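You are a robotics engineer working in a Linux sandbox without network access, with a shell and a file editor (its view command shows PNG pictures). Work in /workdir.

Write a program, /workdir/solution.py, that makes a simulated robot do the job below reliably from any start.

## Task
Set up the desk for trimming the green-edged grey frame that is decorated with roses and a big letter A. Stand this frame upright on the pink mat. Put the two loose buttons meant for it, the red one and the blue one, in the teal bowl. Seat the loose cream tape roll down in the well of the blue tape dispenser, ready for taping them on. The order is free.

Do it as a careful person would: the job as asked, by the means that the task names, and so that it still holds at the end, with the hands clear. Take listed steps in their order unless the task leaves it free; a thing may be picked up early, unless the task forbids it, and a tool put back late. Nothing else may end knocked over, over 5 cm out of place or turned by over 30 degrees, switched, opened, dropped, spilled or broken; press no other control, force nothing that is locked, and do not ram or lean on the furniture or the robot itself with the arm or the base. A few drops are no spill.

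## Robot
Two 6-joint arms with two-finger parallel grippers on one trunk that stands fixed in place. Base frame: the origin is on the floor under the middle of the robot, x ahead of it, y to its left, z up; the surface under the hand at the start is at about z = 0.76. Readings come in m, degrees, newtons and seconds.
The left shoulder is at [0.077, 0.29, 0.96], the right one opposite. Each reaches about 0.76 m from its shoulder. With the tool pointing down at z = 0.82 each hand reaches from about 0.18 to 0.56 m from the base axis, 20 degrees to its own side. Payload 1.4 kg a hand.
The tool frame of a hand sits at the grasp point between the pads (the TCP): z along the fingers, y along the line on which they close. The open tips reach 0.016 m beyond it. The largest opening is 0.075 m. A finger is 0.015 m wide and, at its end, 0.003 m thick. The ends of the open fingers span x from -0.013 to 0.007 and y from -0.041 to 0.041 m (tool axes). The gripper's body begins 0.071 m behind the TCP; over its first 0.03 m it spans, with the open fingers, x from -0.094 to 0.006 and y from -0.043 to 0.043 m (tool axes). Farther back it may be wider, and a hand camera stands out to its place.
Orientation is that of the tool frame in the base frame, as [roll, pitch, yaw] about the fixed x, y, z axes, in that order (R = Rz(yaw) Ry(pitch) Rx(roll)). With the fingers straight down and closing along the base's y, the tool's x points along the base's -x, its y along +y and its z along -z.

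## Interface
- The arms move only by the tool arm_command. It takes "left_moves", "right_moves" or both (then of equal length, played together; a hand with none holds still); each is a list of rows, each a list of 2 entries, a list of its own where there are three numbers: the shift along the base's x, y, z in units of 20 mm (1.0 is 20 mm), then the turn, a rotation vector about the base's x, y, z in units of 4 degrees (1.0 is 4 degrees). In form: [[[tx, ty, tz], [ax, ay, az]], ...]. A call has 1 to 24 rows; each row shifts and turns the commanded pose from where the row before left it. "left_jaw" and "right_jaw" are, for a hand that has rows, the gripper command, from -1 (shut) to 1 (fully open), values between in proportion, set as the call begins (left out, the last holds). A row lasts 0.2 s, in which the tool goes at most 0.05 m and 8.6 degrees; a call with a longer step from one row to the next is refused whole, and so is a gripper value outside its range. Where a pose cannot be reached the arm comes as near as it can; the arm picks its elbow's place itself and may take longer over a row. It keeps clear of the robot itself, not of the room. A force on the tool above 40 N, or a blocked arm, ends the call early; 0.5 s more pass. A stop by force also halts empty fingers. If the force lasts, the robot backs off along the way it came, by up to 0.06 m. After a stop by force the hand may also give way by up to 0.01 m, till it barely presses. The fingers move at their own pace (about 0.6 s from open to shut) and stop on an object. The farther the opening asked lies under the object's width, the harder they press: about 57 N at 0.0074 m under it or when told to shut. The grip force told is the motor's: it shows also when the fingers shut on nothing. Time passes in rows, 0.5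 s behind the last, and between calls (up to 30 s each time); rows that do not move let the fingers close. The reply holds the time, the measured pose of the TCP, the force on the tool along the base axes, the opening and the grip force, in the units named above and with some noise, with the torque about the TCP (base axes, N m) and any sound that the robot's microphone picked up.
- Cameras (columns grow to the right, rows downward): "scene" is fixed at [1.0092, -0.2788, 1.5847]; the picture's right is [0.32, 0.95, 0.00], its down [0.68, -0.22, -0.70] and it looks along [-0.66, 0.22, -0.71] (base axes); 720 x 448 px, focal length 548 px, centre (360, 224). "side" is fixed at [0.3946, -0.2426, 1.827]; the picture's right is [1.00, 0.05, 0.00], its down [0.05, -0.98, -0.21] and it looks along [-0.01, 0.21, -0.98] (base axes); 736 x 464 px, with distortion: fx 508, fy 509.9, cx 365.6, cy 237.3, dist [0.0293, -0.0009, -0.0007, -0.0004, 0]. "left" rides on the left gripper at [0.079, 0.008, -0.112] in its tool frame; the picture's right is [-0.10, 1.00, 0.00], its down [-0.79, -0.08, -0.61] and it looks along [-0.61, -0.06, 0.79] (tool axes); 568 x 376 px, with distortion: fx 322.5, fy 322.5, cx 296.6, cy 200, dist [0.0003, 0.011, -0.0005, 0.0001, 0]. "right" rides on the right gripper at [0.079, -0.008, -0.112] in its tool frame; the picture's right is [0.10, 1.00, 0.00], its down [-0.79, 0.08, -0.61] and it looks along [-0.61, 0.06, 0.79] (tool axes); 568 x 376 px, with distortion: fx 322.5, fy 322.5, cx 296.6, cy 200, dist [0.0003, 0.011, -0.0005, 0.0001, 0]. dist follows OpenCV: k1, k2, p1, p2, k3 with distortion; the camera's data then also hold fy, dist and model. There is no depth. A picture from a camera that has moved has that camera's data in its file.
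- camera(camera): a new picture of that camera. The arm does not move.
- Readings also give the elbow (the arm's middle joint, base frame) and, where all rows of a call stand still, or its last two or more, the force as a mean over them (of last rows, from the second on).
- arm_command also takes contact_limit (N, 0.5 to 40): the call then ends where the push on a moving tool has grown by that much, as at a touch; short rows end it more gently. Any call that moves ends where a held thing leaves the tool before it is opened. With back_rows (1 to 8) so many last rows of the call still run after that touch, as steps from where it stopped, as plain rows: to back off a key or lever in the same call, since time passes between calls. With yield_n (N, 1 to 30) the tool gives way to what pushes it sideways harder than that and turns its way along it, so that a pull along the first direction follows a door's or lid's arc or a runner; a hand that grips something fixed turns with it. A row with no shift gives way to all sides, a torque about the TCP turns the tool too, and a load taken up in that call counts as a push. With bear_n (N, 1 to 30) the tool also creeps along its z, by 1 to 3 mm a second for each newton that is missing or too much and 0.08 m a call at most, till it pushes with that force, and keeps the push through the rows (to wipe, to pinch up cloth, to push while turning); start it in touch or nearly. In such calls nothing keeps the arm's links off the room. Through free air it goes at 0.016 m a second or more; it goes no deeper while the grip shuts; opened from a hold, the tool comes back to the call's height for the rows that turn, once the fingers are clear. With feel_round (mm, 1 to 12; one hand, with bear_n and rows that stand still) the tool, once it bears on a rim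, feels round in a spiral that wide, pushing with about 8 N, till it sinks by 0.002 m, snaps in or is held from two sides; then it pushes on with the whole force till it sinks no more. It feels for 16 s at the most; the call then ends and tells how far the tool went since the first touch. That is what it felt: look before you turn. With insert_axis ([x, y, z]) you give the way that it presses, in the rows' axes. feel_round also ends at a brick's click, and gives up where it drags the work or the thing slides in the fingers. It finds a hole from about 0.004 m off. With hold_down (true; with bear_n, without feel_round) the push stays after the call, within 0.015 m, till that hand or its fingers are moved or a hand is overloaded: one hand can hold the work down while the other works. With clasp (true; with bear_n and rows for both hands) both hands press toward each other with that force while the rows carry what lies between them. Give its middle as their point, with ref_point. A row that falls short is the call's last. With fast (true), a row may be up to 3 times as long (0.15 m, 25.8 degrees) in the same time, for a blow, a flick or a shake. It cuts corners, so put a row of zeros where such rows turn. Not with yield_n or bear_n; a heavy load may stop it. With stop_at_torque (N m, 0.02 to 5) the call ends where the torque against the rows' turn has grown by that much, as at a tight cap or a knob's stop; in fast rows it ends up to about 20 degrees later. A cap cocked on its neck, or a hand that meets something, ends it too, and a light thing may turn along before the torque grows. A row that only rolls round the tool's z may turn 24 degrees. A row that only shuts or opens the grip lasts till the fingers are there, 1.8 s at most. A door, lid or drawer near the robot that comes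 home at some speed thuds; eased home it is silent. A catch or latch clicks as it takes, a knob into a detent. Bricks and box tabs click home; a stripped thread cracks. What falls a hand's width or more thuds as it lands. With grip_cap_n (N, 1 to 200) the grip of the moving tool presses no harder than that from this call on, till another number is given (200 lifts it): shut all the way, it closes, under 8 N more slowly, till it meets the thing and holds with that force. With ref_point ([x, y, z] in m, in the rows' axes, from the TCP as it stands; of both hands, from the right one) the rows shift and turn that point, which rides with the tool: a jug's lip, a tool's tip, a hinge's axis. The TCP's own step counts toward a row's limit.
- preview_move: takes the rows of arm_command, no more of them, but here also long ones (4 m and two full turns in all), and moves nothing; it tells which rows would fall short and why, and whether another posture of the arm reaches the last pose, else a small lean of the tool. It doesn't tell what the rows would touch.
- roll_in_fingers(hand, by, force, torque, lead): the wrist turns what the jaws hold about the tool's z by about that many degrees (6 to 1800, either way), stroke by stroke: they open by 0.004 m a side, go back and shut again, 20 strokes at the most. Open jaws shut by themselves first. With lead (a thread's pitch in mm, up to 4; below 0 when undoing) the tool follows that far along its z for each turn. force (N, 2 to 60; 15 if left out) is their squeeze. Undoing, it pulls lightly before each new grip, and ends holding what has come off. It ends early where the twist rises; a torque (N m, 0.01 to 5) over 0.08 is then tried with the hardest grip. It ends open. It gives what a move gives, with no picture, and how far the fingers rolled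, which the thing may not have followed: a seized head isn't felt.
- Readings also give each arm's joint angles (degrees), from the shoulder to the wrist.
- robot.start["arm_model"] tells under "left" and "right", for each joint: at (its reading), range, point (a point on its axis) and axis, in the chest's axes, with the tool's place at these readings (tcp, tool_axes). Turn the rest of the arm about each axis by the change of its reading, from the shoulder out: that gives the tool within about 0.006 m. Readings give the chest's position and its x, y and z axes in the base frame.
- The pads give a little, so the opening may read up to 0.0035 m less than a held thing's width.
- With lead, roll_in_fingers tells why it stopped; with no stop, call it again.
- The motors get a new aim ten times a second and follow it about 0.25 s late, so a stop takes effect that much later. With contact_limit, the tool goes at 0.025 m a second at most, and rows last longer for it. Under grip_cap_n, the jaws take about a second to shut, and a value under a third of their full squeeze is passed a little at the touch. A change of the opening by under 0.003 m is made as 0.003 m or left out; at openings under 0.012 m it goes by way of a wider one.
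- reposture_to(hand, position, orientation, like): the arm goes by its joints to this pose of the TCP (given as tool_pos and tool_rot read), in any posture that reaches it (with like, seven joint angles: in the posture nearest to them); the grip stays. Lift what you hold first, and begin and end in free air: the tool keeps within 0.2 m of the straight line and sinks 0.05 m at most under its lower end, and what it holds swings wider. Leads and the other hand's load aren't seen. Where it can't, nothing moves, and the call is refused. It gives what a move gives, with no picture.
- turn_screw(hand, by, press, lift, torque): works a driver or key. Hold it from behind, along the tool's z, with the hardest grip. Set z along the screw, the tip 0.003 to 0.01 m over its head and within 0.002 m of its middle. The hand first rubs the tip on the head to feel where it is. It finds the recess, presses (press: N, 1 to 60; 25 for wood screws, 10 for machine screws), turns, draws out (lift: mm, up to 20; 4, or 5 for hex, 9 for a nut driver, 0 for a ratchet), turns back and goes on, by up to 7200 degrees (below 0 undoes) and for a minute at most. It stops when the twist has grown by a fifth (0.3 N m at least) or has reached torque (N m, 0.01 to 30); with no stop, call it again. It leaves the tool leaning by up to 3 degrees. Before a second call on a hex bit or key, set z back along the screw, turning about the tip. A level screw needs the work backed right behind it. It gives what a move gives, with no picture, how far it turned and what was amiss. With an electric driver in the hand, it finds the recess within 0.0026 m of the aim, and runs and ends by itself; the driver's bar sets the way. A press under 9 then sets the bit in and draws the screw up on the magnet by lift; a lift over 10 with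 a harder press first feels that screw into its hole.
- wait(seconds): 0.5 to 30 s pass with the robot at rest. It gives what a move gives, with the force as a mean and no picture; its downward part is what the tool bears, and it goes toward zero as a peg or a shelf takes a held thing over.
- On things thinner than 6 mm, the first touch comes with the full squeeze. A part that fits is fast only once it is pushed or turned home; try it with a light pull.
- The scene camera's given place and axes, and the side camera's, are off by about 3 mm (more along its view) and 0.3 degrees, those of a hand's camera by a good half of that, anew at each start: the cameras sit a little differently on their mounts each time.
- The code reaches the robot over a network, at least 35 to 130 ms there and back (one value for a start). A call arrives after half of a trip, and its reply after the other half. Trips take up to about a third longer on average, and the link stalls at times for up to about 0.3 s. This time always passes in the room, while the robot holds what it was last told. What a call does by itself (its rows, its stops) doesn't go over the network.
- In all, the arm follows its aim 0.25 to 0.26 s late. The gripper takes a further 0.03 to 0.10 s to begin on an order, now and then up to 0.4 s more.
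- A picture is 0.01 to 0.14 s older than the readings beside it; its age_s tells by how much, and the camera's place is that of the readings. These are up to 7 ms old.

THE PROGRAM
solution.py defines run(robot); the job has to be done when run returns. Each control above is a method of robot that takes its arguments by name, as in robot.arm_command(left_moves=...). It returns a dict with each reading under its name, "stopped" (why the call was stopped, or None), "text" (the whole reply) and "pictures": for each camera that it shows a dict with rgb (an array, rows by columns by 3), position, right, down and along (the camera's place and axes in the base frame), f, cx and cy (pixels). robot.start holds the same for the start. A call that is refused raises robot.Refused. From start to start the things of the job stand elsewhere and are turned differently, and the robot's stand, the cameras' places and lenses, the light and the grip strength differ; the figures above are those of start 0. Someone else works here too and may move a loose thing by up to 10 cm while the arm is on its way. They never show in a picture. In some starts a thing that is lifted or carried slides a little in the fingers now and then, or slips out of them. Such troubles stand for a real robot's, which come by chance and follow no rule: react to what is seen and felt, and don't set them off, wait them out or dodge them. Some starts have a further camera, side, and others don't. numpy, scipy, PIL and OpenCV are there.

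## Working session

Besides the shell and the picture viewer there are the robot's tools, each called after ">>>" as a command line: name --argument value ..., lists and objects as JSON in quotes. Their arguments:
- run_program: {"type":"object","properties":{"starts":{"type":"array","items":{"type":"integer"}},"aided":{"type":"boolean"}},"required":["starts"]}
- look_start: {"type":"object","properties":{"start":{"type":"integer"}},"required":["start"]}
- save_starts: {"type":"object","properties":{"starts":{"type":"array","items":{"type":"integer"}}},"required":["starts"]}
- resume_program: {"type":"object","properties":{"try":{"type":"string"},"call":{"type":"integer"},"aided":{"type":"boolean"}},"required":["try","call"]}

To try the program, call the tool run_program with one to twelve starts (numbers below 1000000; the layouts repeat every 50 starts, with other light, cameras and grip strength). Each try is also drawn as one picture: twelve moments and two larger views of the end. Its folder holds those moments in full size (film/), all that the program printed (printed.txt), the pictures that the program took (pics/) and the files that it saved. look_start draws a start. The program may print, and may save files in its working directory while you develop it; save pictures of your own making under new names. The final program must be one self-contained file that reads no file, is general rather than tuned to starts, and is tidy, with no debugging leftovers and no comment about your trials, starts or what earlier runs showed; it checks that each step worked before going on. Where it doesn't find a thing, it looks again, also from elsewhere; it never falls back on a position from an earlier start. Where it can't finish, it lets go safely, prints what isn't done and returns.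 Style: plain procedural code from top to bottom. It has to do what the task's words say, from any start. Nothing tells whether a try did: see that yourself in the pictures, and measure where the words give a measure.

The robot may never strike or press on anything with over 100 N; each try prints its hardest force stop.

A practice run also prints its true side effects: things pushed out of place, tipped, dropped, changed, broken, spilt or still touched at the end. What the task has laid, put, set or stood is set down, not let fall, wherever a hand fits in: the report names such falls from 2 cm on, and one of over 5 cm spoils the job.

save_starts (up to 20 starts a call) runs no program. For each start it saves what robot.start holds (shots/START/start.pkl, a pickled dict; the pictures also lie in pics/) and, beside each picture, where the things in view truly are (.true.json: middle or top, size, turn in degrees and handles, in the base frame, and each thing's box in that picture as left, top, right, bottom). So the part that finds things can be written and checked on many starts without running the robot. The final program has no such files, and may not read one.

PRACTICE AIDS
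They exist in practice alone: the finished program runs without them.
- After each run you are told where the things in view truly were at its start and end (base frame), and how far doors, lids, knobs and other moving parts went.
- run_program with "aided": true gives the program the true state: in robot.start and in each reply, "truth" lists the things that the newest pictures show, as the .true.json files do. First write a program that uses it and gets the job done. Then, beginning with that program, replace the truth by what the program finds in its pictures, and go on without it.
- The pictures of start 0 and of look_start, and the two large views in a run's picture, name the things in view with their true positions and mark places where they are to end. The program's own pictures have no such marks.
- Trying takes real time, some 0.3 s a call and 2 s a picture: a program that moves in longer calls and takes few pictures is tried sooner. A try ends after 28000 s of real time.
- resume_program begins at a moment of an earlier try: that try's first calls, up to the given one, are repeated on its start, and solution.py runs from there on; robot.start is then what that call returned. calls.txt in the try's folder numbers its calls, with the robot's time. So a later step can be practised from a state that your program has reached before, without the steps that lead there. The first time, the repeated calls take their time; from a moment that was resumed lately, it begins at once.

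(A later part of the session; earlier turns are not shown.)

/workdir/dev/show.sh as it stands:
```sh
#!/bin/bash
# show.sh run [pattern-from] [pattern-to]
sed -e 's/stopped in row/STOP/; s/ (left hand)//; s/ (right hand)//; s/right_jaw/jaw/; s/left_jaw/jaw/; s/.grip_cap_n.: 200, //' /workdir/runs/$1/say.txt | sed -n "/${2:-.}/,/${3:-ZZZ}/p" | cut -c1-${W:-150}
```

```bash
cd /workdir/dev; ./show.sh 022_start36 'PLAN blue' | grep -v '^  step' | cut -c1-150 | head -130
```

```text
PLAN blue button right final 7.0 place [ 0.359 -0.165  0.776] skew [0. 0. 0.] q [ 45.  22. 131.  31.  92.  43.] [ 30.  33. 108.  43.  92. -61.]
  #129 t=198.8 l n=24  [0.2357, 0.5, 1.1299] F [2.3, -1.0, -0.9] gap 0.0313 0.0  
  #130 t=199.7 l n=2  [0.2296, 0.5032, 1.1298] F [0.4, -0.5, -3.4] gap 0.0313 0.1  
  #131 t=200.7 r n=1 {'jaw': 0.06666666666666665} [0.2315, -0.5044, 1.1305] F [-0.1, -0.6, 0.0] gap 0.0401 0.0  
  #132 t=205.6 r n=22  [0.21, -0.1174, 0.8295] F [0.4, 0.2, 2.5] gap 0.0401 0.1  
  #135 t=206.7 r n=1  [0.2095, -0.1173, 0.8295] F [0.1, -0.6, 1.8] gap 0.0401 0.1  
  pic#136 r  q=0.93 a=515 chi=2 [-2.6 -0.5 -1.   0.1 -0.4  0. ]
refit blue button [197.7 -99.7 762. ] yaw 0 err [-4.3  5.3  0. ] [0.45 0.2 ] False
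setback
  #137 t=209.6 r n=10  [0.2084, -0.1179, 0.8848] F [1.2, -1.3, -2.4] gap 0.0401 0.0  
  #138 t=213.5 r n=17  [0.2308, -0.5018, 1.1298] F [0.8, 1.7, -3.0] gap 0.0401 0.0  
  #139 t=217.7 l n=18  [0.3734, 0.3007, 1.1156] F [1.7, 3.2, 2.9] gap 0.0313 0.1  
  pic#140 l  q=0.86 a=2458 chi=2 [ 2.  -0.4  1.8 -0.   0.3  0.1]
  #141 t=223.5 l n=24  [0.3097, 0.0845, 1.0692] F [-2.4, 3.9, -3.2] gap 0.0313 0.1  
  pic#142 l  q=0.74 a=2115 chi=1 [-1.3 -0.1  0.6 -0.  -0.1  0.2]
  #143 t=228.7 l n=21  [0.3027, 0.2642, 1.1097] F [0.7, -2.6, 1.6] gap 0.0313 0.1  
  pic#144 l  q=0.73 a=2237 chi=6 [ 1.6  2.8  1.2 -0.5 -0.  -0.4]
  #145 t=234.5 l n=24  [0.242, 0.4867, 1.1242] F [-1.2, -3.5, -4.8] gap 0.0313 0.2  
  #146 t=235.9 l n=4  [0.2303, 0.5025, 1.128] F [-0.2, -2.3, -4.1] gap 0.0313 0.1  
  #147 t=240.1 r n=18  [0.3766, -0.3012, 1.1147] F [2.0, -1.9, 2.8] gap 0.0401 0.1  
  pic#148 r  q=0.96 a=2634 chi=3 [ 1.3  0.5  0.2 -0.3 -0.1 -0.4]
  #149 t=245.9 r n=24  [0.3097, -0.085, 1.0696] F [-2.3, -2.7, -3.0] gap 0.0401 0.2  
  pic#150 r  q=0.75 a=2187 chi=2 [-2.  -0.5 -1.6  0.1  0.1  0.1]
  #151 t=251.1 r n=21  [0.3036, -0.2647, 1.1102] F [0.5, 0.5, 2.6] gap 0.0401 0.1  
  pic#152 r  q=0.82 a=2123 chi=1 [ 0.2  0.2  0.  -0.1  0.2  0. ]
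  #153 t=256.9 r n=24  [0.242, -0.4866, 1.1241] F [-2.7, 1.4, -6.0] gap 0.0401 0.0  
  #154 t=258.3 r n=4  [0.2307, -0.5045, 1.129] F [0.9, -0.6, -0.1] gap 0.0401 0.1  
find frame [610.1 106.  831. ] yaw 72 err [-3.9  4.   1. ] 0.3 [1.4  1.56]
find dispenser [396.8  -6.1 788. ] yaw -0 [0.94 1.73]
find bowl [ 357.2 -164.9  783. ] yaw 0 err [-4.8  3.1  0. ] [2.03 2.23]
find roll [403.8  -6.1 795.2] yaw 90 err [-4.2  3.9  0.2] -0.3 [0.96 2.14]
find red button [ 358.5 -167.   769. ] yaw 0 err [-4.5  4.   0. ] [1.03 2.  ]
find blue button [ 197.9 -100.1  762. ] yaw 0 err [-4.1  4.9  0. ] [1.46 0.82]
PLAN blue button right final 7.2 place [ 0.357 -0.165  0.776] skew [0. 0. 0.] q [ 45.  22. 131.  32.  92.  44.] [ 17.  33. 108.  44.  92.  61.]
  #157 t=268.1 r n=1 {'jaw': 0.06666666666666665} [0.2306, -0.5046, 1.1291] F [0.4, -0.3, 0.3] gap 0.0401 0.1  
  #158 t=273.1 r n=22  [0.2097, -0.1166, 0.8319] F [2.0, 1.3, 1.9] gap 0.0401 0.1  
  #161 t=274.1 r n=1  [0.2096, -0.1166, 0.8318] F [1.1, -0.2, 1.5] gap 0.0401 0.0  
  pic#162 r  q=0.93 a=539 chi=2 [-1.3 -0.3 -0.9  0.1 -0.4  0.1]
refit blue button [197.8 -99.9 762. ] yaw 0 err [-4.2  5.1  0. ] [0.53 0.28] False
setback
  #163 t=277.0 r n=10  [0.2079, -0.1169, 0.8864] F [0.0, 0.0, -2.3] gap 0.0401 0.1  
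  #164 t=281.0 r n=17  [0.2298, -0.5037, 1.1292] F [1.2, 1.2, -3.5] gap 0.0401 0.1  
  #165 t=285.2 l n=18  [0.3733, 0.3009, 1.1146] F [0.5, 2.5, 1.8] gap 0.0313 0.1  
  pic#166 l  q=0.85 a=2435 chi=2 [ 1.7 -0.6  1.5 -0.   0.2  0.1]
  #167 t=291.0 l n=24  [0.3083, 0.0851, 1.0694] F [-1.8, 1.8, -2.7] gap 0.0313 0.0  
  pic#168 l  q=0.73 a=2094 chi=1 [-1.3  0.   0.4  0.  -0.1  0.2]
  #169 t=296.2 l n=21  [0.3036, 0.2634, 1.1111] F [0.1, -0.8, 1.4] gap 0.0313 0.0  
  pic#170 l  q=0.73 a=2240 chi=5 [ 1.3  2.6  1.  -0.5 -0.  -0.4]
  #171 t=302.1 l n=24  [0.2403, 0.4866, 1.1227] F [-2.3, -3.8, -6.5] gap 0.0313 0.0  
  #172 t=303.4 l n=4  [0.23, 0.5031, 1.127] F [-0.3, -3.2, -3.9] gap 0.0313 0.1  
  #173 t=307.6 r n=18  [0.375, -0.3015, 1.1154] F [0.7, -1.4, 1.9] gap 0.0401 0.1  
  pic#174 r  q=0.96 a=2659 chi=3 [ 1.2  0.6  0.3 -0.2 -0.1 -0.4]
  #175 t=313.4 r n=24  [0.3086, -0.0844, 1.0689] F [-3.3, -4.5, -5.8] gap 0.0401 0.1  
  pic#176 r  q=0.75 a=2082 chi=1 [-1.3 -0.2 -0.8  0.1  0.1  0. ]
  #177 t=318.6 r n=21  [0.3042, -0.2644, 1.1105] F [1.4, 1.6, 1.9] gap 0.0401 0.1  
  pic#178 r  q=0.81 a=2035 chi=1 [ 0.3 -0.3  0.2 -0.1  0.3 -0.1]
  #179 t=324.4 r n=24  [0.2421, -0.487, 1.1235] F [-1.2, 1.7, -5.2] gap 0.0401 0.0  
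  #180 t=325.8 r n=4  [0.2312, -0.5042, 1.1288] F [-1.1, 1.8, -3.4] gap 0.0401 0.1  
find frame [609.8 106.  831. ] yaw 72 err [-4.2  4.   1. ] 0.1 [1.38 1.53]
find dispenser [396.7  -6.1 788. ] yaw -0 [0.93 1.74]
find bowl [ 357.2 -165.   783. ] yaw 0 err [-4.8  3.   0. ] [2.03 2.23]
find roll [404.3  -6.  795.2] yaw 90 err [-3.7  4.   0.2] -0.3 [0.97 2.14]
find red button [ 358.5 -166.9  769. ] yaw 0 err [-4.5  4.1  0. ] [1.04 2.  ]
find blue button [ 198.1 -100.2  762. ] yaw 0 err [-3.9  4.8  0. ] [1.45 0.83]
PLAN blue button left final 7.2 place [ 0.357 -0.165  0.776] skew [ 0.  0. 30.] q [59. 47. 89. 46. 77. 87.] [52. 64. 50. 56. 89. 94.]
  #183 t=336.7 l n=1 {'jaw': 0.06666666666666665} [0.2303, 0.5033, 1.1276] F [-2.3, -1.8, -3.5] gap 0.0401 0.0  
  #184 t=342.1 l n=24  [0.288, -0.046, 0.8673] F [0.1, 0.1, 0.4] gap 0.0401 0.2  
  #185 t=343.6 l n=5  [0.217, -0.0889, 0.8303] F [-1.3, 2.5, 0.8] gap 0.0401 0.0  
  #188 t=344.7 l n=1  [0.217, -0.0889, 0.8303] F [-1.6, 2.7, 0.8] gap 0.0401 0.1  
  pic#189 l  q=0.79 a=300 chi=3 [-0.1 -2.1  0.6  0.3 -0.5  0.2]
refit blue button [ 197.9 -100.5  762. ] yaw 0 err [-4.1  4.5  0. ] [2.08 2.08] False
  #190 t=346.5 l n=5  [0.2124, -0.0954, 0.8142] F [0.6, 0.0, 1.2] gap 0.0401 0.0  
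  #191 t=348.4 l n=7  [0.205, -0.0985, 0.7876] F [-0.4, 0.7, 2.3] gap 0.0401 0.1  
  #192 t=349.2 l n=1  [0.205, -0.0984, 0.7876] F [0.1, 0.8, 1.7] gap 0.0401 0.1  
  pic#193 l  q=0.61 a=121 chi=5 [-2.  -5.4 -2.7  1.1 -1.3  0.5]
refit blue button [246.6 -87.3 762. ] yaw 0 err [-4.4  3.7  0. ] [0.15 1.78] True
setback
  #194 t=352.0 l n=10  [0.2149, -0.0905, 0.8397] F [-0.1, -0.8, -1.6] gap 0.0401 0.0  
PLAN blue button right final 7.7 place [ 0.357 -0.165  0.776] skew [ 0.  0. 90.] q [ 52.  29. 119.  36.  92. -39.] [ 17.  33. 108.  44.  92.  60.]
  #195 t=357.9 l n=24  [0.2304, 0.5046, 1.1298] F [1.3, -0.9, -2.2] gap 0.0401 0.2  
  #196 t=358.6 r n=1 {'jaw': 0.06666666666666665} [0.2313, -0.5049, 1.13] F [-0.1, 1.6, -2.1] gap 0.0401 0.1  
  #197 t=364.0 r n=24  [0.3159, -0.1434, 0.8751] F [-1.3, 0.3, 2.0] gap 0.0401 0.1  
  #198 t=365.7 r n=6  [0.2596, -0.1016, 0.8343] F [-0.3, -0.2, 0.8] gap 0.0401 0.0  
  #201 t=366.8 r n=1  [0.2596, -0.1018, 0.834] F [0.4, 0.4, 1.1] gap 0.0401 0.1  
  pic#202 r  q=0.68 a=273 chi=3 [ 2.6 -2.4  0.8  0.1  0.4 -0.1]
refit blue button [247.2 -87.2 762. ] yaw 0 err [-3.8  3.8  0. ] [2.15 2.15] False
  #203 t=368.6 r n=5  [0.2567, -0.0987, 0.8146] F [0.7, -0.8, 1.6] gap 0.0401 0.0  
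  #204 t=370.6 r n=7  [0.2593, -0.0981, 0.7872] F [0.2, 0.7, 2.1] gap 0.0401 0.1  
  #205 t=371.3 r n=1  [0.2592, -0.0982, 0.7872] F [-0.6, 0.9, 1.8] gap 0.0401 0.0  
  pic#206 r  q=0.59 a=143 chi=2 [ 1.4 -0.6  0.5  0.2  0.5  0.2]
refit blue button [247.2 -87.7 762. ] yaw 0 err [-3.8  3.3  0. ] [2.06 2.06] False
  #207 t=373.1 r n=5  [0.2589, -0.0987, 0.7781] F [0.2, -0.5, 2.5] gap 0.0401 0.1  
  #208 t=374.5 r n=4  [0.2585, -0.0984, 0.7779] F [-1.6, -2.4, 8.2] gap 0.0401 0.0  
down -0.3 [-0.2  0.4  0.3]
  #209 t=375.6 r n=2 {'jaw': -1.0} [0.2567, -0.0985, 0.7778] F [-1.4, -1.2, 8.7] gap 0.0204 53.3  
took blue button right
  #210 t=377.9 r n=9  [0.258, -0.0982, 0.8209] F [0.1, 0.8, -1.8] gap 0.0201 53.2  
  #211 t=383.7 r n=24  [0.3208, -0.1476, 0.8525] F [-4.1, -1.5, 0.1] gap 0.0201 52.7  
  #212 t=386.2 r n=10  [0.3626, -0.1756, 0.8398] F [-3.3, -1.0, 0.6] gap 0.0201 53.0  
  #213 t=387.0 r n=1  [0.3626, -0.1756, 0.8398] F [-3.1, -0.5, 0.5] gap 0.0201 53.3  
  pic#214 r  q=0.87 a=627 chi=4 [-1.6  2.2 -0.3  0.  -0.2  0.3]
refit bowl [ 356.8 -163.2  783. ] yaw 0 err [-5.2  4.8  0. ] [1.85 1.85] False
  #217 t=389.3 r n=5  [0.3632, -0.1738, 0.825] F [2.5, 1.1, 1.1] gap 0.0201 52.9  
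  #218 t=390.9 r n=5  [0.364, -0.173, 0.8169] F [0.0, -0.4, 2.1] gap 0.0201 52.9  
  #219 t=392.4 r n=5  [0.3632, -0.1744, 0.8051] F [0.7, 0.3, 1.0] gap 0.0201 53.1  
  #220 t=394.0 r n=5  [0.3628, -0.1741, 0.7957] F [0.3, 0.3, 2.4] gap 0.0201 53.5  
  #221 t=395.3 r n=4  [0.3629, -0.1733, 0.7899] F [0.3, -0.3, 1.6] gap 0.0201 53.0  
down -0.8
  #222 t=396.5 r n=2 {'jaw': -0.17066666666666663} [0.3629, -0.173, 0.7895] F [0.6, -0.1, 2.2] gap 0.0313 0.0  
  #223 t=399.0 r n=10  [0.3607, -0.1747, 0.8447] F [-0.5, 0.5, -3.0] gap 0.0313 0.1  
  #224 t=399.8 r n=1  [0.3607, -0.1747, 0.8447] F [0.8, 0.0, -2.2] gap 0.0313 0.0  
  pic#225 r  q=0.87 a=637 chi=1 [ 0.4  0.1 -0.4  0.  -0.1 -0.1]
in bowl blue button [ 360.5 -163.3  769. ] yaw 0 err [-3.5  3.7 -3. ] [1.69]
  #228 t=404.3 r n=16  [0.2305, -0.5033, 1.1307] F [1.9, -0.4, 0.4] gap 0.0313 0.1  
  #229 t=408.4 l n=18  [0.3737, 0.3005, 1.1184] F [1.2, 2.1, 1.8] gap 0.0401 0.1  
  pic#230 l  q=0.86 a=2457 chi=1 [ 1.2 -0.5  1.3 -0.   0.2  0.1]
  #231 t=414.3 l n=24  [0.3095, 0.0847, 1.0696] F [-2.5, 3.1, -3.5] gap 0.0401 0.2  
  pic#232 l  q=0.75 a=2129 chi=1 [-1.3 -0.2  0.4 -0.  -0.1  0.2]
  #233 t=419.5 l n=21  [0.3029, 0.2639, 1.1103] F [1.2, -1.6, 2.2] gap 0.0401 0.1  
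  pic#234 l  q=0.72 a=2184 chi=4 [ 1.4  2.1  0.8 -0.4  0.  -0.4]
  #235 t=425.4 l n=24  [0.2408, 0.486, 1.1231] F [-1.3, -4.2, -5.7] gap 0.0401 0.0  
  #236 t=426.7 l n=4  [0.23, 0.503, 1.1282] F [0.1, -2.1, -2.9] gap 0.0401 0.1  
  #237 t=430.9 r n=18  [0.3752, -0.3005, 1.1152] F [0.6, -1.4, 1.3] gap 0.0313 0.1  
  pic#238 r  q=0.95 a=2634 chi=2 [ 1.   0.4  0.4 -0.2 -0.1 -0.4]
  #239 t=436.7 r n=24  [0.3092, -0.0853, 1.0686] F [-1.4, -3.3, -3.3] gap 0.0313 0.0  
  pic#240 r  q=0.73 a=2162 chi=1 [-1.2 -0.5 -1.2  0.1  0.   0. ]
  #241 t=441.9 r n=21  [0.3045, -0.2644, 1.1108] F [0.1, 1.9, 3.5] gap 0.0313 0.0  
  pic#242 r  q=0.82 a=2160 chi=1 [-0.1  0.3 -0.  -0.1  0.2  0.1]
  #243 t=447.7 r n=24  [0.2416, -0.4879, 1.1234] F [-1.9, 2.2, -7.1] gap 0.0313 0.0  
  #244 t=449.0 r n=4  [0.2317, -0.5051, 1.1292] F [-1.1, 2.2, -2.5] gap 0.0313 0.0  
```

```bash
cd /workdir/dev; ./show.sh 022_start88 'PLAN frame' | grep -v '^  step' | cut -c1-150 | head -70
```

```text
PLAN frame right final 4.9 place [0.604 0.14  0.762] skew [0. 0. 0.] q [ 35.  49.  75.  27.  27. -13.] [ 34.  44.  92. -27.  86.  47.]
  #87 t=156.7 r n=1 {'jaw': 0.5466666666666669} [0.5595, -0.2279, 0.8454] F [0.8, 0.3, -2.7] gap 0.0584 0.1  
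  #88 t=161.6 r n=20  [0.4088, 0.0495, 0.9047] F [2.0, -1.0, 1.1] gap 0.0584 0.1  
  #91 t=162.9 r n=1  [0.4087, 0.0495, 0.9046] F [1.7, -1.6, 0.6] gap 0.0584 0.0  
  pic#92 r  q=0.57 a=142 chi=13 [ 6.9 -1.2 -4.6  0.   0.6  0.4]
refit frame [273.1 156.4 829. ] yaw -87 err [ 5.1 -0.6  1. ] 0.9 [0.13 1.44] True
setback
  #93 t=166.1 r n=10  [0.4268, -0.0006, 0.9219] F [-8.0, 0.4, -1.0] gap 0.0584 0.0  
PLAN frame right final 5.5 place [0.604 0.14  0.762] skew [0. 0. 0.] q [ 45.  46.  73.  45.  36. -21.] [32. 49. 75. -2. 74. 42.]
  #94 t=167.3 r n=1 {'jaw': 0.5466666666666669} [0.4269, -0.0005, 0.922] F [-7.5, 0.7, 0.2] gap 0.0584 0.0  
  #95 t=169.5 r n=8  [0.3295, 0.0772, 0.9164] F [6.1, 2.3, 0.5] gap 0.0584 0.1  
  #98 t=170.8 r n=1  [0.3294, 0.0772, 0.9164] F [5.4, 3.1, -0.2] gap 0.0584 0.1  
  pic#99 r  q=0.37 a=236 chi=5 [-3.4 -1.8  1.2 -0.2 -0.5 -0.3]
refit frame [274.2 157.7 829. ] yaw -87 err [6.2 0.7 1. ] 1.0 [1.42 1.42] False
  #100 t=173.5 r n=7  [0.3186, 0.0975, 0.9015] F [0.8, -0.5, 0.8] gap 0.0584 0.1  
  #101 t=175.5 r n=7  [0.3041, 0.119, 0.8868] F [-0.1, -1.0, 0.7] gap 0.0584 0.1  
  #104 t=176.6 r n=1  [0.304, 0.119, 0.8867] F [-0.6, 0.2, 1.8] gap 0.0584 0.1  
  pic#105 r  q=0.41 a=229 chi=6 [ 0.  -3.6  2.2 -0.2 -0.1 -0.2]
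refit frame [272.8 158.8 829. ] yaw -86 err [4.8 1.8 1. ] 2.4 [1.49 1.49] False
  #106 t=178.7 r n=5  [0.3031, 0.1208, 0.8845] F [-0.4, -0.1, -0.5] gap 0.0584 0.0  
  #107 t=180.1 r n=2 {'jaw': -1.0} [0.3021, 0.1215, 0.8872] F [-2.3, -1.5, 0.5] gap 0.0212 57.3  
took frame right
  #108 t=182.1 r n=7  [0.3046, 0.118, 0.911] F [-0.7, -0.4, -4.1] gap 0.0212 57.2  
  #109 t=188.0 r n=23  [0.5541, 0.0894, 0.9107] F [-0.8, 1.1, -0.3] gap 0.0212 57.0  
  #110 t=188.8 r n=1  [0.5541, 0.0893, 0.9106] F [-1.0, -0.2, 0.5] gap 0.0212 57.2  
  pic#111 r  q=0.41 a=333 chi=17 [-2.1  2.3 -4.8 -0.3  0.   0.4]
regauge frame [597.6 128.7 830.2] yaw -162 err [ 8.6 -0.3 -5.8] -2.4 [1.07 1.03] [ 0.3 -3.5 -1.4 60.8 -1.1 20. ]
  #114 t=192.1 r n=8  [0.5581, 0.0947, 0.9178] F [1.5, 1.7, -1.3] gap 0.0212 56.8  
  #115 t=194.0 r n=6  [0.5583, 0.0936, 0.9083] F [0.1, 0.3, 0.7] gap 0.0212 57.1  
  #116 t=195.6 r n=5  [0.5566, 0.0958, 0.9026] F [1.6, -0.4, 0.0] gap 0.0212 56.6  
down -3.4
  #117 t=197.0 r n=2 {'jaw': 0.5466666666666669} [0.5589, 0.0979, 0.9075] F [-0.2, -0.8, 0.1] gap 0.0582 0.0  
  #118 t=199.8 r n=11  [0.5326, 0.0579, 0.93] F [4.6, 2.6, -0.3] gap 0.0582 0.1  
  #119 t=200.7 r n=1  [0.5326, 0.0579, 0.9299] F [5.2, 2.5, -0.7] gap 0.0582 0.0  
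  pic#120 r  q=0.42 a=288 chi=4 [-1.6 -0.4 -2.   0.1  0.1  0.2]
refit frame [603.9 140.  831. ] yaw -159 err [ 6.9 -2.   0. ] -1.4 [1.18 1.16] False
PLAN roll left STOPOVER 4.8 place [0.265 0.12  0.76 ] skew [0. 0. 0.] q [-30.  -1. 146.  36.  81. -73.] [ 40.  14. 130.  30.  91.  12.]
  #123 t=208.0 r n=24  [0.2309, -0.5058, 1.1276] F [0.4, 0.7, -2.5] gap 0.0582 0.0  
  #124 t=209.0 l n=1 {'jaw': 0.28} [0.2332, 0.5037, 1.1288] F [1.7, 0.2, 2.3] gap 0.048 0.1  
  #125 t=213.9 l n=21  [0.2108, 0.4127, 0.8658] F [0.3, 1.6, 0.8] gap 0.048 0.1  
  #128 t=215.2 l n=1  [0.2108, 0.4127, 0.8657] F [0.8, 2.0, 0.1] gap 0.048 0.1  
  pic#129 l  q=0.68 a=497 chi=3 [-1.8 -1.6 -1.5 -0.5 -0.2  0.2]
refit roll [221.3 419.8 785.5] yaw 48 err [-238.7  369.8    0.5] 82.8 [1.19 1.2 ] False
  #130 t=217.6 l n=6  [0.2108, 0.4159, 0.8472] F [0.0, 0.1, 1.2] gap 0.048 0.1  
  #131 t=219.6 l n=7  [0.2127, 0.4121, 0.8222] F [-0.5, 1.7, 1.6] gap 0.048 0.0  
  #132 t=220.4 l n=1  [0.2126, 0.4121, 0.8222] F [-0.5, 1.7, 1.3] gap 0.048 0.1  
  pic#133 l  q=0.54 a=233 chi=1 [-0.  -1.1  0.3 -0.1 -0.1 -0. ]
refit roll [219.  422.9 785.5] yaw 49 err [-241.   372.9    0.5] 83.7 [1.01 1.04] False
  #134 t=222.5 l n=5  [0.2118, 0.4159, 0.821] F [1.1, 0.1, 1.0] gap 0.048 0.1  
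  #135 t=224.1 l n=5  [0.2131, 0.4182, 0.8129] F [1.5, -0.3, 1.2] gap 0.048 0.1  
down 1.1 [-0.3  1.4 -1. ]
  #136 t=225.5 l n=2 {'jaw': -1.0} [0.2128, 0.4184, 0.8129] F [0.9, 0.1, 2.0] gap 0.0 38.4  
took roll left
setback
  #137 t=227.0 l n=2 {'jaw': 0.28} [0.2128, 0.4188, 0.8123] F [1.3, 0.3, 0.8] gap 0.0478 0.0  
  #138 t=229.6 l n=10  [0.2076, 0.4236, 0.8655] F [1.2, -0.5, -2.6] gap 0.0478 0.1  
  #139 t=233.6 l n=17  [0.2315, 0.5009, 1.1331] F [-1.7, -0.4, -4.2] gap 0.0478 0.0  
  #140 t=237.8 l n=18  [0.3772, 0.3012, 1.1159] F [1.6, 1.5, 1.1] gap 0.0478 0.2  
  pic#141 l  q=0.79 a=2260 chi=3 [-1.2  1.  -0.8  0.4  0.1  0.1]
  #142 t=243.8 l n=24  [0.3104, 0.0845, 1.0697] F [-1.8, 2.4, -2.5] gap 0.0478 0.0  
  pic#143 l  q=0.67 a=1885 chi=1 [-0.1 -1.6  0.6  0.2 -0.1  0.1]
  #144 t=249.2 l n=21  [0.3047, 0.2648, 1.1115] F [0.0, -1.3, 1.0] gap 0.0478 0.0  
  pic#145 l  q=0.72 a=2022 chi=4 [-0.4  0.2 -1.1 -0.4  0.1 -0.5]
  #146 t=255.2 l n=24  [0.2422, 0.4853, 1.1245] F [-2.5, -2.8, -5.4] gap 0.0478 0.0  
  #147 t=256.6 l n=4  [0.2318, 0.5029, 1.1293] F [0.1, -1.1, -1.8] gap 0.0478 0.1  
  #148 t=260.9 r n=18  [0.3761, -0.3016, 1.1175] F [0.4, -1.7, 1.7] gap 0.0582 0.0  
  pic#149 r  q=0.87 a=2331 chi=5 [ 0.2  2.7  2.8 -0.3  0.1 -0.3]
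  #150 t=266.9 r n=24  [0.31, -0.0866, 1.0696] F [-1.0, -2.2, -3.0] gap 0.0582 0.1  
  pic#151 r  q=0.75 a=2005 chi=3 [-2.  -0.4  1.8  0.2 -0.1 -0. ]
  #152 t=272.2 r n=21  [0.3049, -0.2657, 1.11] F [1.5, 1.4, 1.7] gap 0.0582 0.0  
```

```bash
cd /workdir/dev; cat t53.py; ./show.sh 022_start88 | grep -E 'find|roll' | cut -c1-170; python3 t53.py 022_start88 a.png 129 133; python3 t53.py 022_start36 b.png 136 189; ls ../runs/022_start88
```

```text
# t53.py RUN out.png idx... : montage of logged pictures
from lib import *
from PIL import Image
run=sys.argv[1]; start,log=pickle.load(open(f'/workdir/runs/{run}/log.pkl','rb'))
ims=[]
for i in map(int,sys.argv[3:]):
    n,kw,r=log[i-1]; im=Image.fromarray(np.asarray(r['pictures'][kw['camera']]['rgb'])); ims.append(im.resize((568,376)))
W=2 if len(ims)<5 else 3; H=(len(ims)+W-1)//W; M=Image.new('RGB',(568*W,376*H))
for k,im in enumerate(ims): M.paste(im,(568*(k%W),376*(k//W)))
M.save('/workdir/tmp/'+sys.argv[2])
find frame [356.3 141.9 829. ] yaw -88 err [ 6.3 -0.1  0. ] -0.0 [1.62]
find dispenser [508.5  -7.7 788. ] yaw 45 [1.64]
find bowl [ 567.8 -234.4  783. ] yaw 0 err [ 3.8 -3.4  0. ] [2.03]
find roll [223.4 414.1 785.5] yaw 45 err [-236.6  364.1    0.5] 80.2 [1.41 0.41]
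find red button [249.7  65.  762. ] yaw 0 err [5.7 1.  0. ] [1.44 0.13]
find blue button [ 450.8 -145.5  762. ] yaw 0 err [ 5.8 -1.5  0. ] [1.84 0.12]
PLAN roll left STOPOVER 4.8 place [0.265 0.12  0.76 ] skew [0. 0. 0.] q [-30.  -1. 146.  36.  81. -73.] [ 40.  14. 130.  30.  91.  12.]
refit roll [221.3 419.8 785.5] yaw 48 err [-238.7  369.8    0.5] 82.8 [1.19 1.2 ] False
refit roll [219.  422.9 785.5] yaw 49 err [-241.   372.9    0.5] 83.7 [1.01 1.04] False
took roll left
find frame [603.2 140.2 831. ] yaw -158 err [ 6.2 -1.8 -0. ] 0.3 [1.27 1.45]
find dispenser [508.4  -7.9 788. ] yaw 45 [1.6 1.8]
find bowl [ 568.5 -235.   783. ] yaw 0 err [ 4.5 -4.   0. ] [1.97 2.17]
find roll [466.5  49.8 785.5] yaw 145 err [ 6.5 -0.2  0.5] 0.0 [1.42 0.5 ]
find red button [ 572.4 -235.2  769. ] yaw 0 err [ 7.4 -3.2 -3. ] [0.61 1.28]
find blue button [ 572.7 -235.5  769. ] yaw 0 err [ 7.7 -3.5 -3. ] [0.48 2.18]
PLAN roll right final 7.3 place [ 0.513 -0.003  0.781] skew [0. 0. 0.] q [42. 55. 61. 41. 87. -8.] [35. 55. 56. 46. 88. -5.]
refit roll [466.6  49.5 785.5] yaw 146 err [ 6.6 -0.5  0.5] 1.1 [1.17 0.86] False
refit roll [466.4  49.7 785.5] yaw 147 err [ 6.4 -0.3  0.5] 1.6 [1.06 0.85] False
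took roll right
regauge roll [510.4  -1.7 853.8] yaw 136 err [ 5.4 -1.7  1.8] 1.0 [1.3  1.35] [  0.7  -0.3   2.1  -4.6  -0.  -12.2]
loose roll [513.7  -3.9 796.9] yaw 134 err [ 5.7 -1.9  1.9] 0.1 [1.72]
seated roll [513.4  -3.8 795.9] yaw 135 err [ 5.4 -1.8  0.9] 0.8 [1.72]
find frame [603.2 140.3 831. ] yaw -158 err [ 6.2 -1.7 -0. ] 0.5 [1.25 1.43]
find dispenser [508.4  -7.9 788. ] yaw 45 [0.83 1.48]
find bowl [ 568.2 -235.1  783. ] yaw 0 err [ 4.2 -4.1  0. ] [1.97 2.17]
find roll [514.   -3.2 794.7] yaw 135 err [ 6.  -1.2 -0.3] 0.6 [1.41 2.  ]
find red button [ 572.3 -235.3  769. ] yaw 0 err [ 7.3 -3.3 -3. ] [0.6  1.29]
find blue button [ 572.6 -235.4  769. ] yaw 0 err [ 7.6 -3.4 -3. ] [0.49 2.18]
calls.txt
film
film.png
log.pkl
pics
printed.txt
say.txt
solution.py
source.py
```

View /workdir/tmp/a.png

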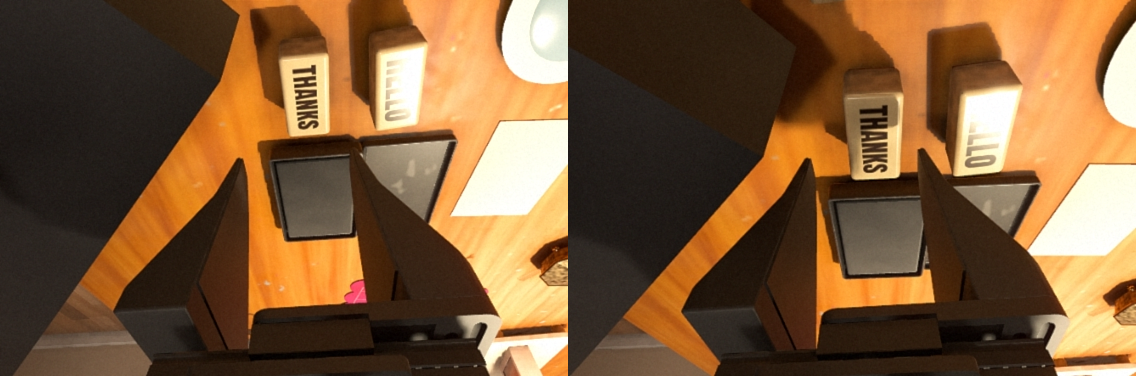

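View /workdir/tmp/b.png

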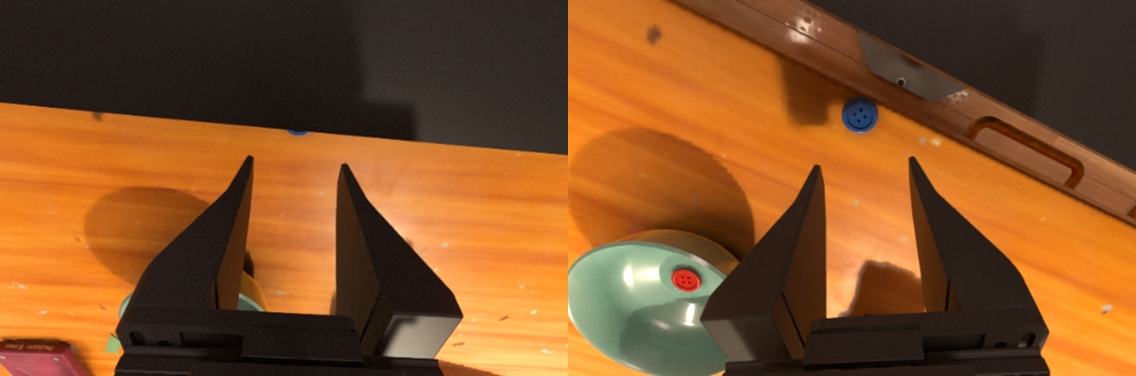

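```bash
cd /workdir/dev; ./show.sh 022_start88 | grep -n -B1 'refit roll .46' | cut -c1-120; ./show.sh 022_start88 . PLAN | grep pic | cut -c1-100; cat lib.py; ls /workdir/shots | wc -l; ls /workdir/shots | tr '\n' ' '
```

```text
177-  pic#164 r  q=0.41 a=432 chi=4 [ 0.7 -3.  -0.6  0.1 -0.1 -0.1]
178:refit roll [466.6  49.5 785.5] yaw 146 err [ 6.6 -0.5  0.5] 1.1 [1.17 0.86] False
--
182-  pic#168 r  q=0.36 a=262 chi=1 [ 0.9 -0.4 -1.   0.1  0.1  0. ]
183:refit roll [466.4  49.7 785.5] yaw 147 err [ 6.4 -0.3  0.5] 1.6 [1.06 0.85] False
  pic#6 l  q=0.75 a=1145 chi=3 [-6.1  1.3 -2.   0.6 -0.4  0.3]
  pic#8 l  q=0.65 a=1554 chi=2 [-2.6 -1.5 -1.5 -0.4 -0.1  0. ]
  pic#10 l  q=0.74 a=1966 chi=7 [ 0.   0.4 -3.1 -0.6  0.2 -0.6]
  pic#14 r  q=0.61 a=1610 chi=7 [-9.4  5.2  3.7 -0.1 -1.7 -0.2]
  pic#16 r  q=0.65 a=1673 chi=5 [-2.5 -1.9 -2.6 -0.3  0.1  0.1]
  pic#18 r  q=0.48 a=1176 chi=4 [ 0.3 -0.3 -3.  -0.2  0.1  0.4]
  pic#29 r  q=0.74 a=471 chi=23 [ 4.3 -5.  -6.5  0.1 -0.6 -0. ]
  pic#33 r  q=0.53 a=223 chi=7 [ 1.1 -2.5  2.7 -0.2  0.4  0.3]
  pic#41 r  q=0.68 a=558 chi=4 [-0.8  0.2 -2.6  0.1  0.4  0.1]
  pic#53 r  q=0.75 a=600 chi=4 [ 1.  -1.1 -1.8  0.3  0.2  0.2]
  pic#61 r  q=0.74 a=438 chi=0 [ 0.4  0.7  0.2 -0.1  0.1 -0.1]
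  pic#65 r  q=0.69 a=215 chi=2 [ 0.  -1.  -0.4  0.3 -0.3 -0. ]
  pic#73 r  q=0.50 a=337 chi=5 [ 4.4  0.2 -0.1 -0.   0.3  0.3]
  pic#84 r  q=0.48 a=324 chi=3 [ 0.9  0.2 -1.3 -0.1  0.   0.1]
  pic#92 r  q=0.57 a=142 chi=13 [ 6.9 -1.2 -4.6  0.   0.6  0.4]
  pic#99 r  q=0.37 a=236 chi=5 [-3.4 -1.8  1.2 -0.2 -0.5 -0.3]
  pic#105 r  q=0.41 a=229 chi=6 [ 0.  -3.6  2.2 -0.2 -0.1 -0.2]
  pic#111 r  q=0.41 a=333 chi=17 [-2.1  2.3 -4.8 -0.3  0.   0.4]
  pic#120 r  q=0.42 a=288 chi=4 [-1.6 -0.4 -2.   0.1  0.1  0.2]
  pic#129 l  q=0.68 a=497 chi=3 [-1.8 -1.6 -1.5 -0.5 -0.2  0.2]
  pic#133 l  q=0.54 a=233 chi=1 [-0.  -1.1  0.3 -0.1 -0.1 -0. ]
  pic#141 l  q=0.79 a=2260 chi=3 [-1.2  1.  -0.8  0.4  0.1  0.1]
  pic#143 l  q=0.67 a=1885 chi=1 [-0.1 -1.6  0.6  0.2 -0.1  0.1]
  pic#145 l  q=0.72 a=2022 chi=4 [-0.4  0.2 -1.1 -0.4  0.1 -0.5]
  pic#149 r  q=0.87 a=2331 chi=5 [ 0.2  2.7  2.8 -0.3  0.1 -0.3]
  pic#151 r  q=0.75 a=2005 chi=3 [-2.  -0.4  1.8  0.2 -0.1 -0. ]
  pic#153 r  q=0.70 a=1771 chi=1 [-1.5 -0.9 -0.5  0.2 -0.2  0.1]
  pic#164 r  q=0.41 a=432 chi=4 [ 0.7 -3.  -0.6  0.1 -0.1 -0.1]
  pic#168 r  q=0.36 a=262 chi=1 [ 0.9 -0.4 -1.   0.1  0.1  0. ]
  pic#175 r  q=0.54 a=626 chi=4 [-1.7  0.5  0.8 -0.1  0.   0.3]
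  pic#185 r  q=0.55 a=598 chi=3 [-0.5 -1.1 -0.5  0.   0.2  0.1]
  pic#188 r  q=0.55 a=616 chi=0 [ 0.4 -0.2 -0.3  0.1  0.  -0. ]
  pic#192 r  q=0.56 a=564 chi=1 [-0.8 -0.4  0.3  0.   0.1  0.1]
  pic#195 r  q=0.56 a=565 chi=0 [-0.3  0.2  0.3 -0.   0.   0.1]
  pic#200 r  q=0.56 a=514 chi=1 [ 0.  -0.7  1.   0.   0.  -0. ]
  pic#204 r  q=0.53 a=688 chi=3 [-1.2  1.  -0.7 -0.2  0.   0. ]
  pic#209 l  q=0.78 a=2065 chi=3 [-0.8  1.2 -0.2  0.3  0.1  0.1]
  pic#211 l  q=0.67 a=2005 chi=1 [-0.1 -1.2  0.6  0.2 -0.1  0.1]
  pic#213 l  q=0.72 a=2005 chi=4 [-0.   0.4 -0.9 -0.3  0.1 -0.5]
  pic#217 r  q=0.83 a=2237 chi=3 [ 1.1  2.4  1.8 -0.2  0.1 -0.3]
  pic#219 r  q=0.73 a=2065 chi=3 [-1.2 -0.4  1.9  0.2 -0.  -0. ]
  pic#221 r  q=0.67 a=1744 chi=3 [-0.  -1.5 -1.4  0.3 -0.2  0.3]
import sys, os, glob, pickle, time
sys.path.insert(0,'/workdir/dev')
def source(parts): return ''.join(open(f'/workdir/dev/src/{p}.py').read() for p in parts)
def load_parts(g, parts):
    for p in parts:
        f=f'/workdir/dev/src/{p}.py'; exec(compile(open(f).read(),f,'exec'),g)
import numpy as np
np.set_printoptions(precision=3,suppress=True,linewidth=200)
class Rec:
    def __init__(s,robot): s.r=robot; s.start=robot.start; s.Refused=robot.Refused; s.log=[]; s.truth=robot.start.get('truth')
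    def __getattr__(s,n):
        f=getattr(s.r,n)
        def call(**kw):
            rep=f(**kw); s.log.append((n,kw,rep))
            if rep.get('truth'): s.truth=rep['truth']
            if n!='camera':
                h='left' if 'left_moves' in kw else 'right'; o={k:v for k,v in kw.items() if not k.endswith('_moves')}
                say(f"  #{len(s.log)} t={rep['time']:.1f} {h[0]} n={len(kw.get(h+'_moves',[]))}",o or '',rep[h+'_tool_pos'],'F',rep[h+'_contact_force'],'gap',rep[h+'_finger_gap'],rep[h+'_grasp_force'],rep['stopped'] or '',[v for k,v in rep.items() if 'sound' in k or 'hear' in k] or '')
            return rep
        return call
    def dump(s): pickle.dump((s.start,s.log),open('log.pkl','wb'))
class Done(Exception): pass
class Replay:
    class Refused(Exception): pass
    def __init__(s,run):
        s.start,s.log=pickle.load(open(glob.glob(f'/workdir/runs/{run}/log.pkl')[0],'rb')); s.i=0; s.truth=s.start.get('truth')
    def __getattr__(s,n):
        def call(**kw):
            if s.i>=len(s.log) or s.log[s.i][0]!=n: raise Done(s.i)
            s.i+=1; rep=s.log[s.i-1][2]
            if rep.get('truth'): s.truth=rep['truth']
            return rep
        return call
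SAY=['say.txt']
def say(*a):
    if SAY[0] is None: print(*a)
    else:
        with open(SAY[0],'a') as f: print(*a,file=f)
40
0 1 10 11 12 13 14 15 16 17 18 19 2 20 21 22 23 24 25 26 27 28 29 3 30 31 32 33 34 35 36 37 38 39 4 5 6 7 8 9 
```

```bash
cd /workdir/dev; cat t54.py; cat snap.py; cat t23.py; grep -h '^find roll' ../runs/0{19,20,21,22}_*/say.txt | awk '{print}' | cut -c1-120 | head -0; for d in ../runs/0{19,21,22}_*; do echo "$(basename $d) $(grep -m1 '^find roll' $d/say.txt | sed -E 's/.*\[([^]]*)\]$/\1/') | $(grep '^refit roll' $d/say.txt | sed -E 's/.*\[([^]]*)\] (False|True)/\1;/' | tr -d '\n')"; done
```

```text
from t24 import *
for s in map(int,sys.argv[1:]):
    V=setup(s); out=f'{s:2d} {len(V)}'
    if s in (16,17,23): things['red button'],things['blue button']=things['blue button'],things['red button']
    for label,P in (('all',list(V.values())),('fix',[V[k] for k in ('scene','side') if k in V][:1+s%2])):
      for n in ('red button','blue button'):
        G=things[n]; T,sc=fit_on_desk(n,P,(0.53,0),(0.36,0.52)); e=np.linalg.norm(T[:2,3]-G[:2,3])
        Q=[without(p,carry(G,ring(0.02,12,0.002))) for p in P]; F,fs=fit_on_desk(n,Q,(0.53,0),(0.36,0.52))
        out+=f' | {label} {n[0]} e{e*1e3:3.0f} {sc:.2f} f {fs:.2f}'+(f' {F[:2,3].round(2)}' if fs>1.25 else '')
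    print(out,flush=True)
"""snap.py RUN CALL : replay RUN with its own source up to CALL and save the program's state"""
from lib import *
import lib
def snapshot(run,call):
    f=f'/workdir/tmp/snap_{run}_{call}.pkl'
    if not os.path.exists(f):
        g={}; exec(compile(open(f'/workdir/runs/{run}/source.py').read(),'src','exec'),g); plans=[]; pics=[]
        g['note']=lambda tag,*a: plans.append(a[0]) if tag=='plan' else None
        look0=g['look']
        def look(c):
            p=look0(c); pics.append((R.i,{k:v for k,v in p.items() if k in ('rgb','pose','f','fy','cx','cy','lens','open','camera')})); return p
        g['look']=look
        R=Replay(run); R.log=R.log[:call]
        try: g['run'](R)
        except Done as e: assert R.i==call,(R.i,call)
        st={k:v for k,v in g['state'].items() if k!='robot'}
        pickle.dump((st,g['arms'],g['things'],plans[-1] if plans else None,dict(pics[-8:]),R.truth),open(f,'wb'))
    return pickle.load(open(f,'rb'))
def restore(g,run,call):
    st,a,t,plan,pics,truth=snapshot(run,call)
    for k,v in (('state',st),('arms',a),('things',t)): g[k].clear(); g[k].update(v)
    return plan,pics,truth
if __name__=='__main__':
    for a in sys.argv[1:]: run,c=a.split(':'); snapshot(run,int(c)); print('ok',a)
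from lib import *; import common as C
load_parts(globals(),['p1','p2','p3','p4','p5','p6'])
import types
from ev import truths
for s in map(int,sys.argv[1:]):
    d=C.load(s); begin(types.SimpleNamespace(start=d)); state['reply']=dict(d)
    for h in SIDE: state['reply'][h+'_joint angles']=np.insert(PARK,2,0)
    V=pickle.load(open(f'/workdir/tmp/views{s}.pkl','rb')); things.update(truths(C.truth(s))); map_desk(list(V.values())); out=f'{s:2d}'; t=time.time()
    A,o=C.deskframe(s); lever=cKDTree(np.linspace([0.045,-0.35,0.17],[0.19,-0.35,0.08],20)@A.T+o)
    for n in ('roll','frame','red button','blue button'):
        p=plan_move(n,*goals(n)); tag=''
        if p is None:
            p=plan_move(n,*stopovers(n))
            if p: things[n]=p['place']; tag=p['hand'][0]+'>'; p=plan_move(n,*goals(n))
        if p is None: out+=f' | {n[:4]} NONE {tag}'; continue
        tl=[np.degrees(np.arccos(-(T@p['hold'])[2,2])) for T in (things[n],p['place'])]
        out+=f" | {tag}{p['hand'][0]} {p['score']:.1f} t{tl[0]:.0f},{tl[1]:.0f}"
        if n=='frame': out+=f" e{room(state['mat'],carry(p['place'],FEET)).min()*1e3:.0f} k{np.degrees(untwist(p['skew'])[5]):.0f}"
        if 'blue' in n: c,r=arm_balls(p['hand'],joints_for(p['hand'],stations(n,p['place']@p['hold'])),0.035); out+=f" lever {(lever.query(c)[0]-r).min()*1e3-8:.0f}"
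        things[n]=p['place']
    print(out,f'{time.time()-t:.0f}s')
019_start10 1.57 0.33 | 1.76 1.76;1.18 0.63;
019_start13 1.63 0.35 | 1.87 1.87;1.77 1.77;
019_start14 1.49 0.31 | 1.59 1.59;1.47 1.47;
019_start15 1.7  0.58 | 1.66 1.66;1.32 0.78;
019_start2 1.59 0.29 | 1.71 1.71;1.75 1.75;1.08 0.79;
019_start23 1.5  0.36 | 0.03 1.68;1.62 1.62;1.32 0.94;
019_start3 1.52 0.3  | 1.39 1.39;1.22 0.93;
019_start4 1.65 0.28 | 1.65 1.65;1.4  1.41;
019_start7 1.31 0.57 | 0.82 0.9 ;1.08 0.73;1.3  0.74;
019_start9 1.55 0.4  | 1.32 1.32;1.44 1.44;
021_start18 1.43 0.36 | 1.19 1.19;1.39 1.39;
021_start19 1.61 0.37 | 1.43 1.43;1.46 1.46;1.52 1.52;
021_start20 1.54 0.36 | 0.08 1.05;1.62 1.62;1.34 1.33;
021_start21 1.47 0.39 | 1.78 1.78;1.35 1.15;
021_start22 1.49 0.35 | 1.33 0.99;1.38 1.38;1.42 1.42;
021_start24 1.67 0.26 | 1.73 1.73;1.74 1.74;1.39 1.39;
021_start25 1.46 0.4  | 1.23 0.97;1.27 1.18;
021_start26 1.69 0.43 | 1.83 1.83;1.37 1.36;
021_start27 1.22 0.36 | 1.28 0.86;1.43 0.73;
021_start28 1.69 0.39 | 1.76 1.76;1.62 1.62;
021_start29 1.59 0.48 | 1.68 1.68;1.22 1.09;
021_start31 1.62 0.35 | 1.76 1.76;1.3  1.29;
022_start32 1.61 0.32 | 1.75 1.75;1.38 1.38;
022_start33 1.63 0.36 | 1.26 1.26;0.94 0.72;
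022_start34 1.6  0.42 | 1.81 1.81;1.29 0.7 ;
022_start35 1.71 0.46 | 1.82 1.82;1.37 0.84;
022_start36 1.65 0.49 | 1.81 1.81;1.47 1.47;
022_start39 1.63 0.26 | 1.34 0.79;1.41 0.84;
022_start58 1.69 0.25 | 1.49 1.49;1.57 1.57;
022_start61 1.57 0.33 | 0.78 0.78;1.75 1.75;1.65 1.65;1.55 1.55;1.51 1.51;1.56 1.56;
022_start67 1.75 0.3  | 1.81 1.81;1.51 1.51;
022_start73 1.52 0.41 | 1.56 1.56;1.22 0.86;
022_start80 1.67 0.3  | 1.45 1.45;1.55 1.55;
022_start88 1.41 0.41 | 1.19 1.2 ;1.01 1.04;1.17 0.86;1.06 0.85;grep: ../runs/020_*/say.txt: No such file or directory
```

```bash
cd /workdir/dev; df -h /workdir | tail -1; du -sh ../runs ../tmp; grep -h cpu ../runs/022*/say.txt | tr '\n' ' '; cat t24.py; cat ev.py | head -40; python3 t53.py 022_start88 a.png 6 8 164 168
```

```text
/dev/vda        252G  8.1G   74G  10% /
5.9G	../runs
695M	../tmp
cpu 42.458284389 cpu 44.450115028 cpu 45.495421586999996 cpu 41.987101896 cpu 67.982524217 cpu 43.096775588 cpu 43.314463639 cpu 51.051276199 cpu 44.780742737 cpu 45.326314054 cpu 45.286143098 cpu 59.336827068999995 from ev import *
import types
def setup(s):
    d=C.load(s); begin(types.SimpleNamespace(start=d)); state['reply']=dict(d)
    for h in SIDE: state['reply'][h+'_joint angles']=np.insert(PARK,2,0)
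    V=pickle.load(open(f'/workdir/tmp/views{s}.pkl','rb')); things.update(truths(C.truth(s))); map_desk(list(V.values())); return V
if __name__=='__main__':
  ims=[]
  for s,n in ((23,'red button'),(33,'roll'),(36,'frame'),(15,'frame')):
    V=setup(s); ims.append(V['side']['rgb']); print(s,{k:(v[:2,3].round(3).tolist(),round(np.degrees(untwist(v)[5]))) for k,v in things.items()})
    H,_=grasps(n); P,c=goals(n)
    for h in SIDE:
        T=sources(n)[0][:,None]@H; e=ease(h,n,T); q=joints_for(h,stations(n,T[e>-50]))
        print(h,'src reach',(e>-50).sum(),'clear',np.sort(clearance(h,q,OPENING[n],obstacles(h,n),touching=True).min(-1))[::-1][:6]*1e3, 'best margins',margin(joints_for(h,stations(n,T))).max((0,1)))
        T=P[:,None]@H; e=ease(h,n,T); q=joints_for(h,stations(n,T[e>-50][:3000]))
        print(h,'dst reach',(e>-50).sum(),'clear',np.sort(clearance(h,q,0.033,obstacles(h,n,'dispenser' if n=='roll' else None),touching=True).min(-1))[::-1][:6]*1e3)
  C.sheet(ims,2,'/workdir/tmp/s.png')
from lib import *; import common as C
load_parts(globals(),['p1','p2','p3','p4','p5','p6'])
def truths(T,red=None):
    N={t['name']:t for t in T}; out={}
    for n,k in (('frame','decorated letter frame'),('bowl','bead bowl'),('roll','tape roll')):
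        if k in N: out[n]=standing(*N[k]['centre'][:2],N[k]['yaw'])
    if 'tape dispenser' in N: k=N['tape dispenser']; out['dispenser']=standing(*k['centre'][:2],k['yaw']+90)@shift(0.007*X)
    bs=sorted([t for t in T if t['name']=='button'],key=lambda t:-t['centre'][1])
    if len(bs)>=2: out['red button'],out['blue button']=[standing(*b['centre'][:2],0.) for b in (bs[0],bs[-1])]
    return out
def err(n,T,G):
    d=(T[:2,3]-G[:2,3])*1e3; a=np.degrees(untwist(inverse(G)@T)[5])
    if n=='roll': a=(a+90)%180-90
    if 'bowl' in n or 'button' in n: a=0
    return np.r_[d,a]
def draw(p,n,T,col=(0,255,255),im=None,k=1):
    im=cv2.resize(p['rgb'],None,fx=k,fy=k,interpolation=cv2.INTER_CUBIC) if im is None else im
    E=MODELS[n]['edges']; eye=carry(inverse(T),p['pose'][None,:3,3])[0]; c=((eye-E[:,:3])*E[:,6:9]).sum(1)/np.linalg.norm(eye); E=E[(c>E[:,9])&(c<E[:,10])]
    for u in project(p,carry(T,E[:,:3])): cv2.circle(im,tuple(np.rint((u+0.5)*k-0.5).astype(int).tolist()),1,col,-1)
    return im
def crop(p,n,T,size=240,G=None,half=None):
    B=carry(T,MODELS[n]['body']); u=project(p,B); c=(u.max(0)+u.min(0))/2; r=half or max(12,(u.max(0)-u.min(0)).max()*0.65); k=size/2/r
    q=dict(p); q['f']=p['f']*k; q['fy']=p['fy']*k; q['cx']=(p['cx']-c[0]+r)*k; q['cy']=(p['cy']-c[1]+r)*k
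    q['rgb']=cv2.warpAffine(p['rgb'],np.array([[k,0,(r-c[0])*k],[0,k,(r-c[1])*k]]),(size,size),flags=cv2.INTER_CUBIC)
    im=draw(q,n,T)
    return im if G is None else draw(q,n,G,(255,0,255),im)
if __name__=='__main__':
    cams=sys.argv[1].split(','); names=[n for n in MODELS if sys.argv[2]=='all' or n.split()[0] in sys.argv[2].split(',')]
    for s in map(int,sys.argv[3:]):
        V=pickle.load(open(f'/workdir/tmp/views{s}.pkl','rb')); P=[V[c] for c in cams]; G=truths(C.truth(s)); t=time.time(); R={}
        if s in (16,17,23): G['red button'],G['blue button']=G['blue button'],G['red button']
        for n in names:
            r=search(n,P); e=err(n,r[0][0],G[n]); bad=[sc for T,sc in r if np.abs(err(n,T,G[n])/[20,20,15]).max()>1]
            R[n]=(e,r[0][1],max(bad+[0]),r[0][0],G[n])
        pickle.dump((R,time.time()-t),open(f'/workdir/tmp/det{s}.pkl','wb'))
```

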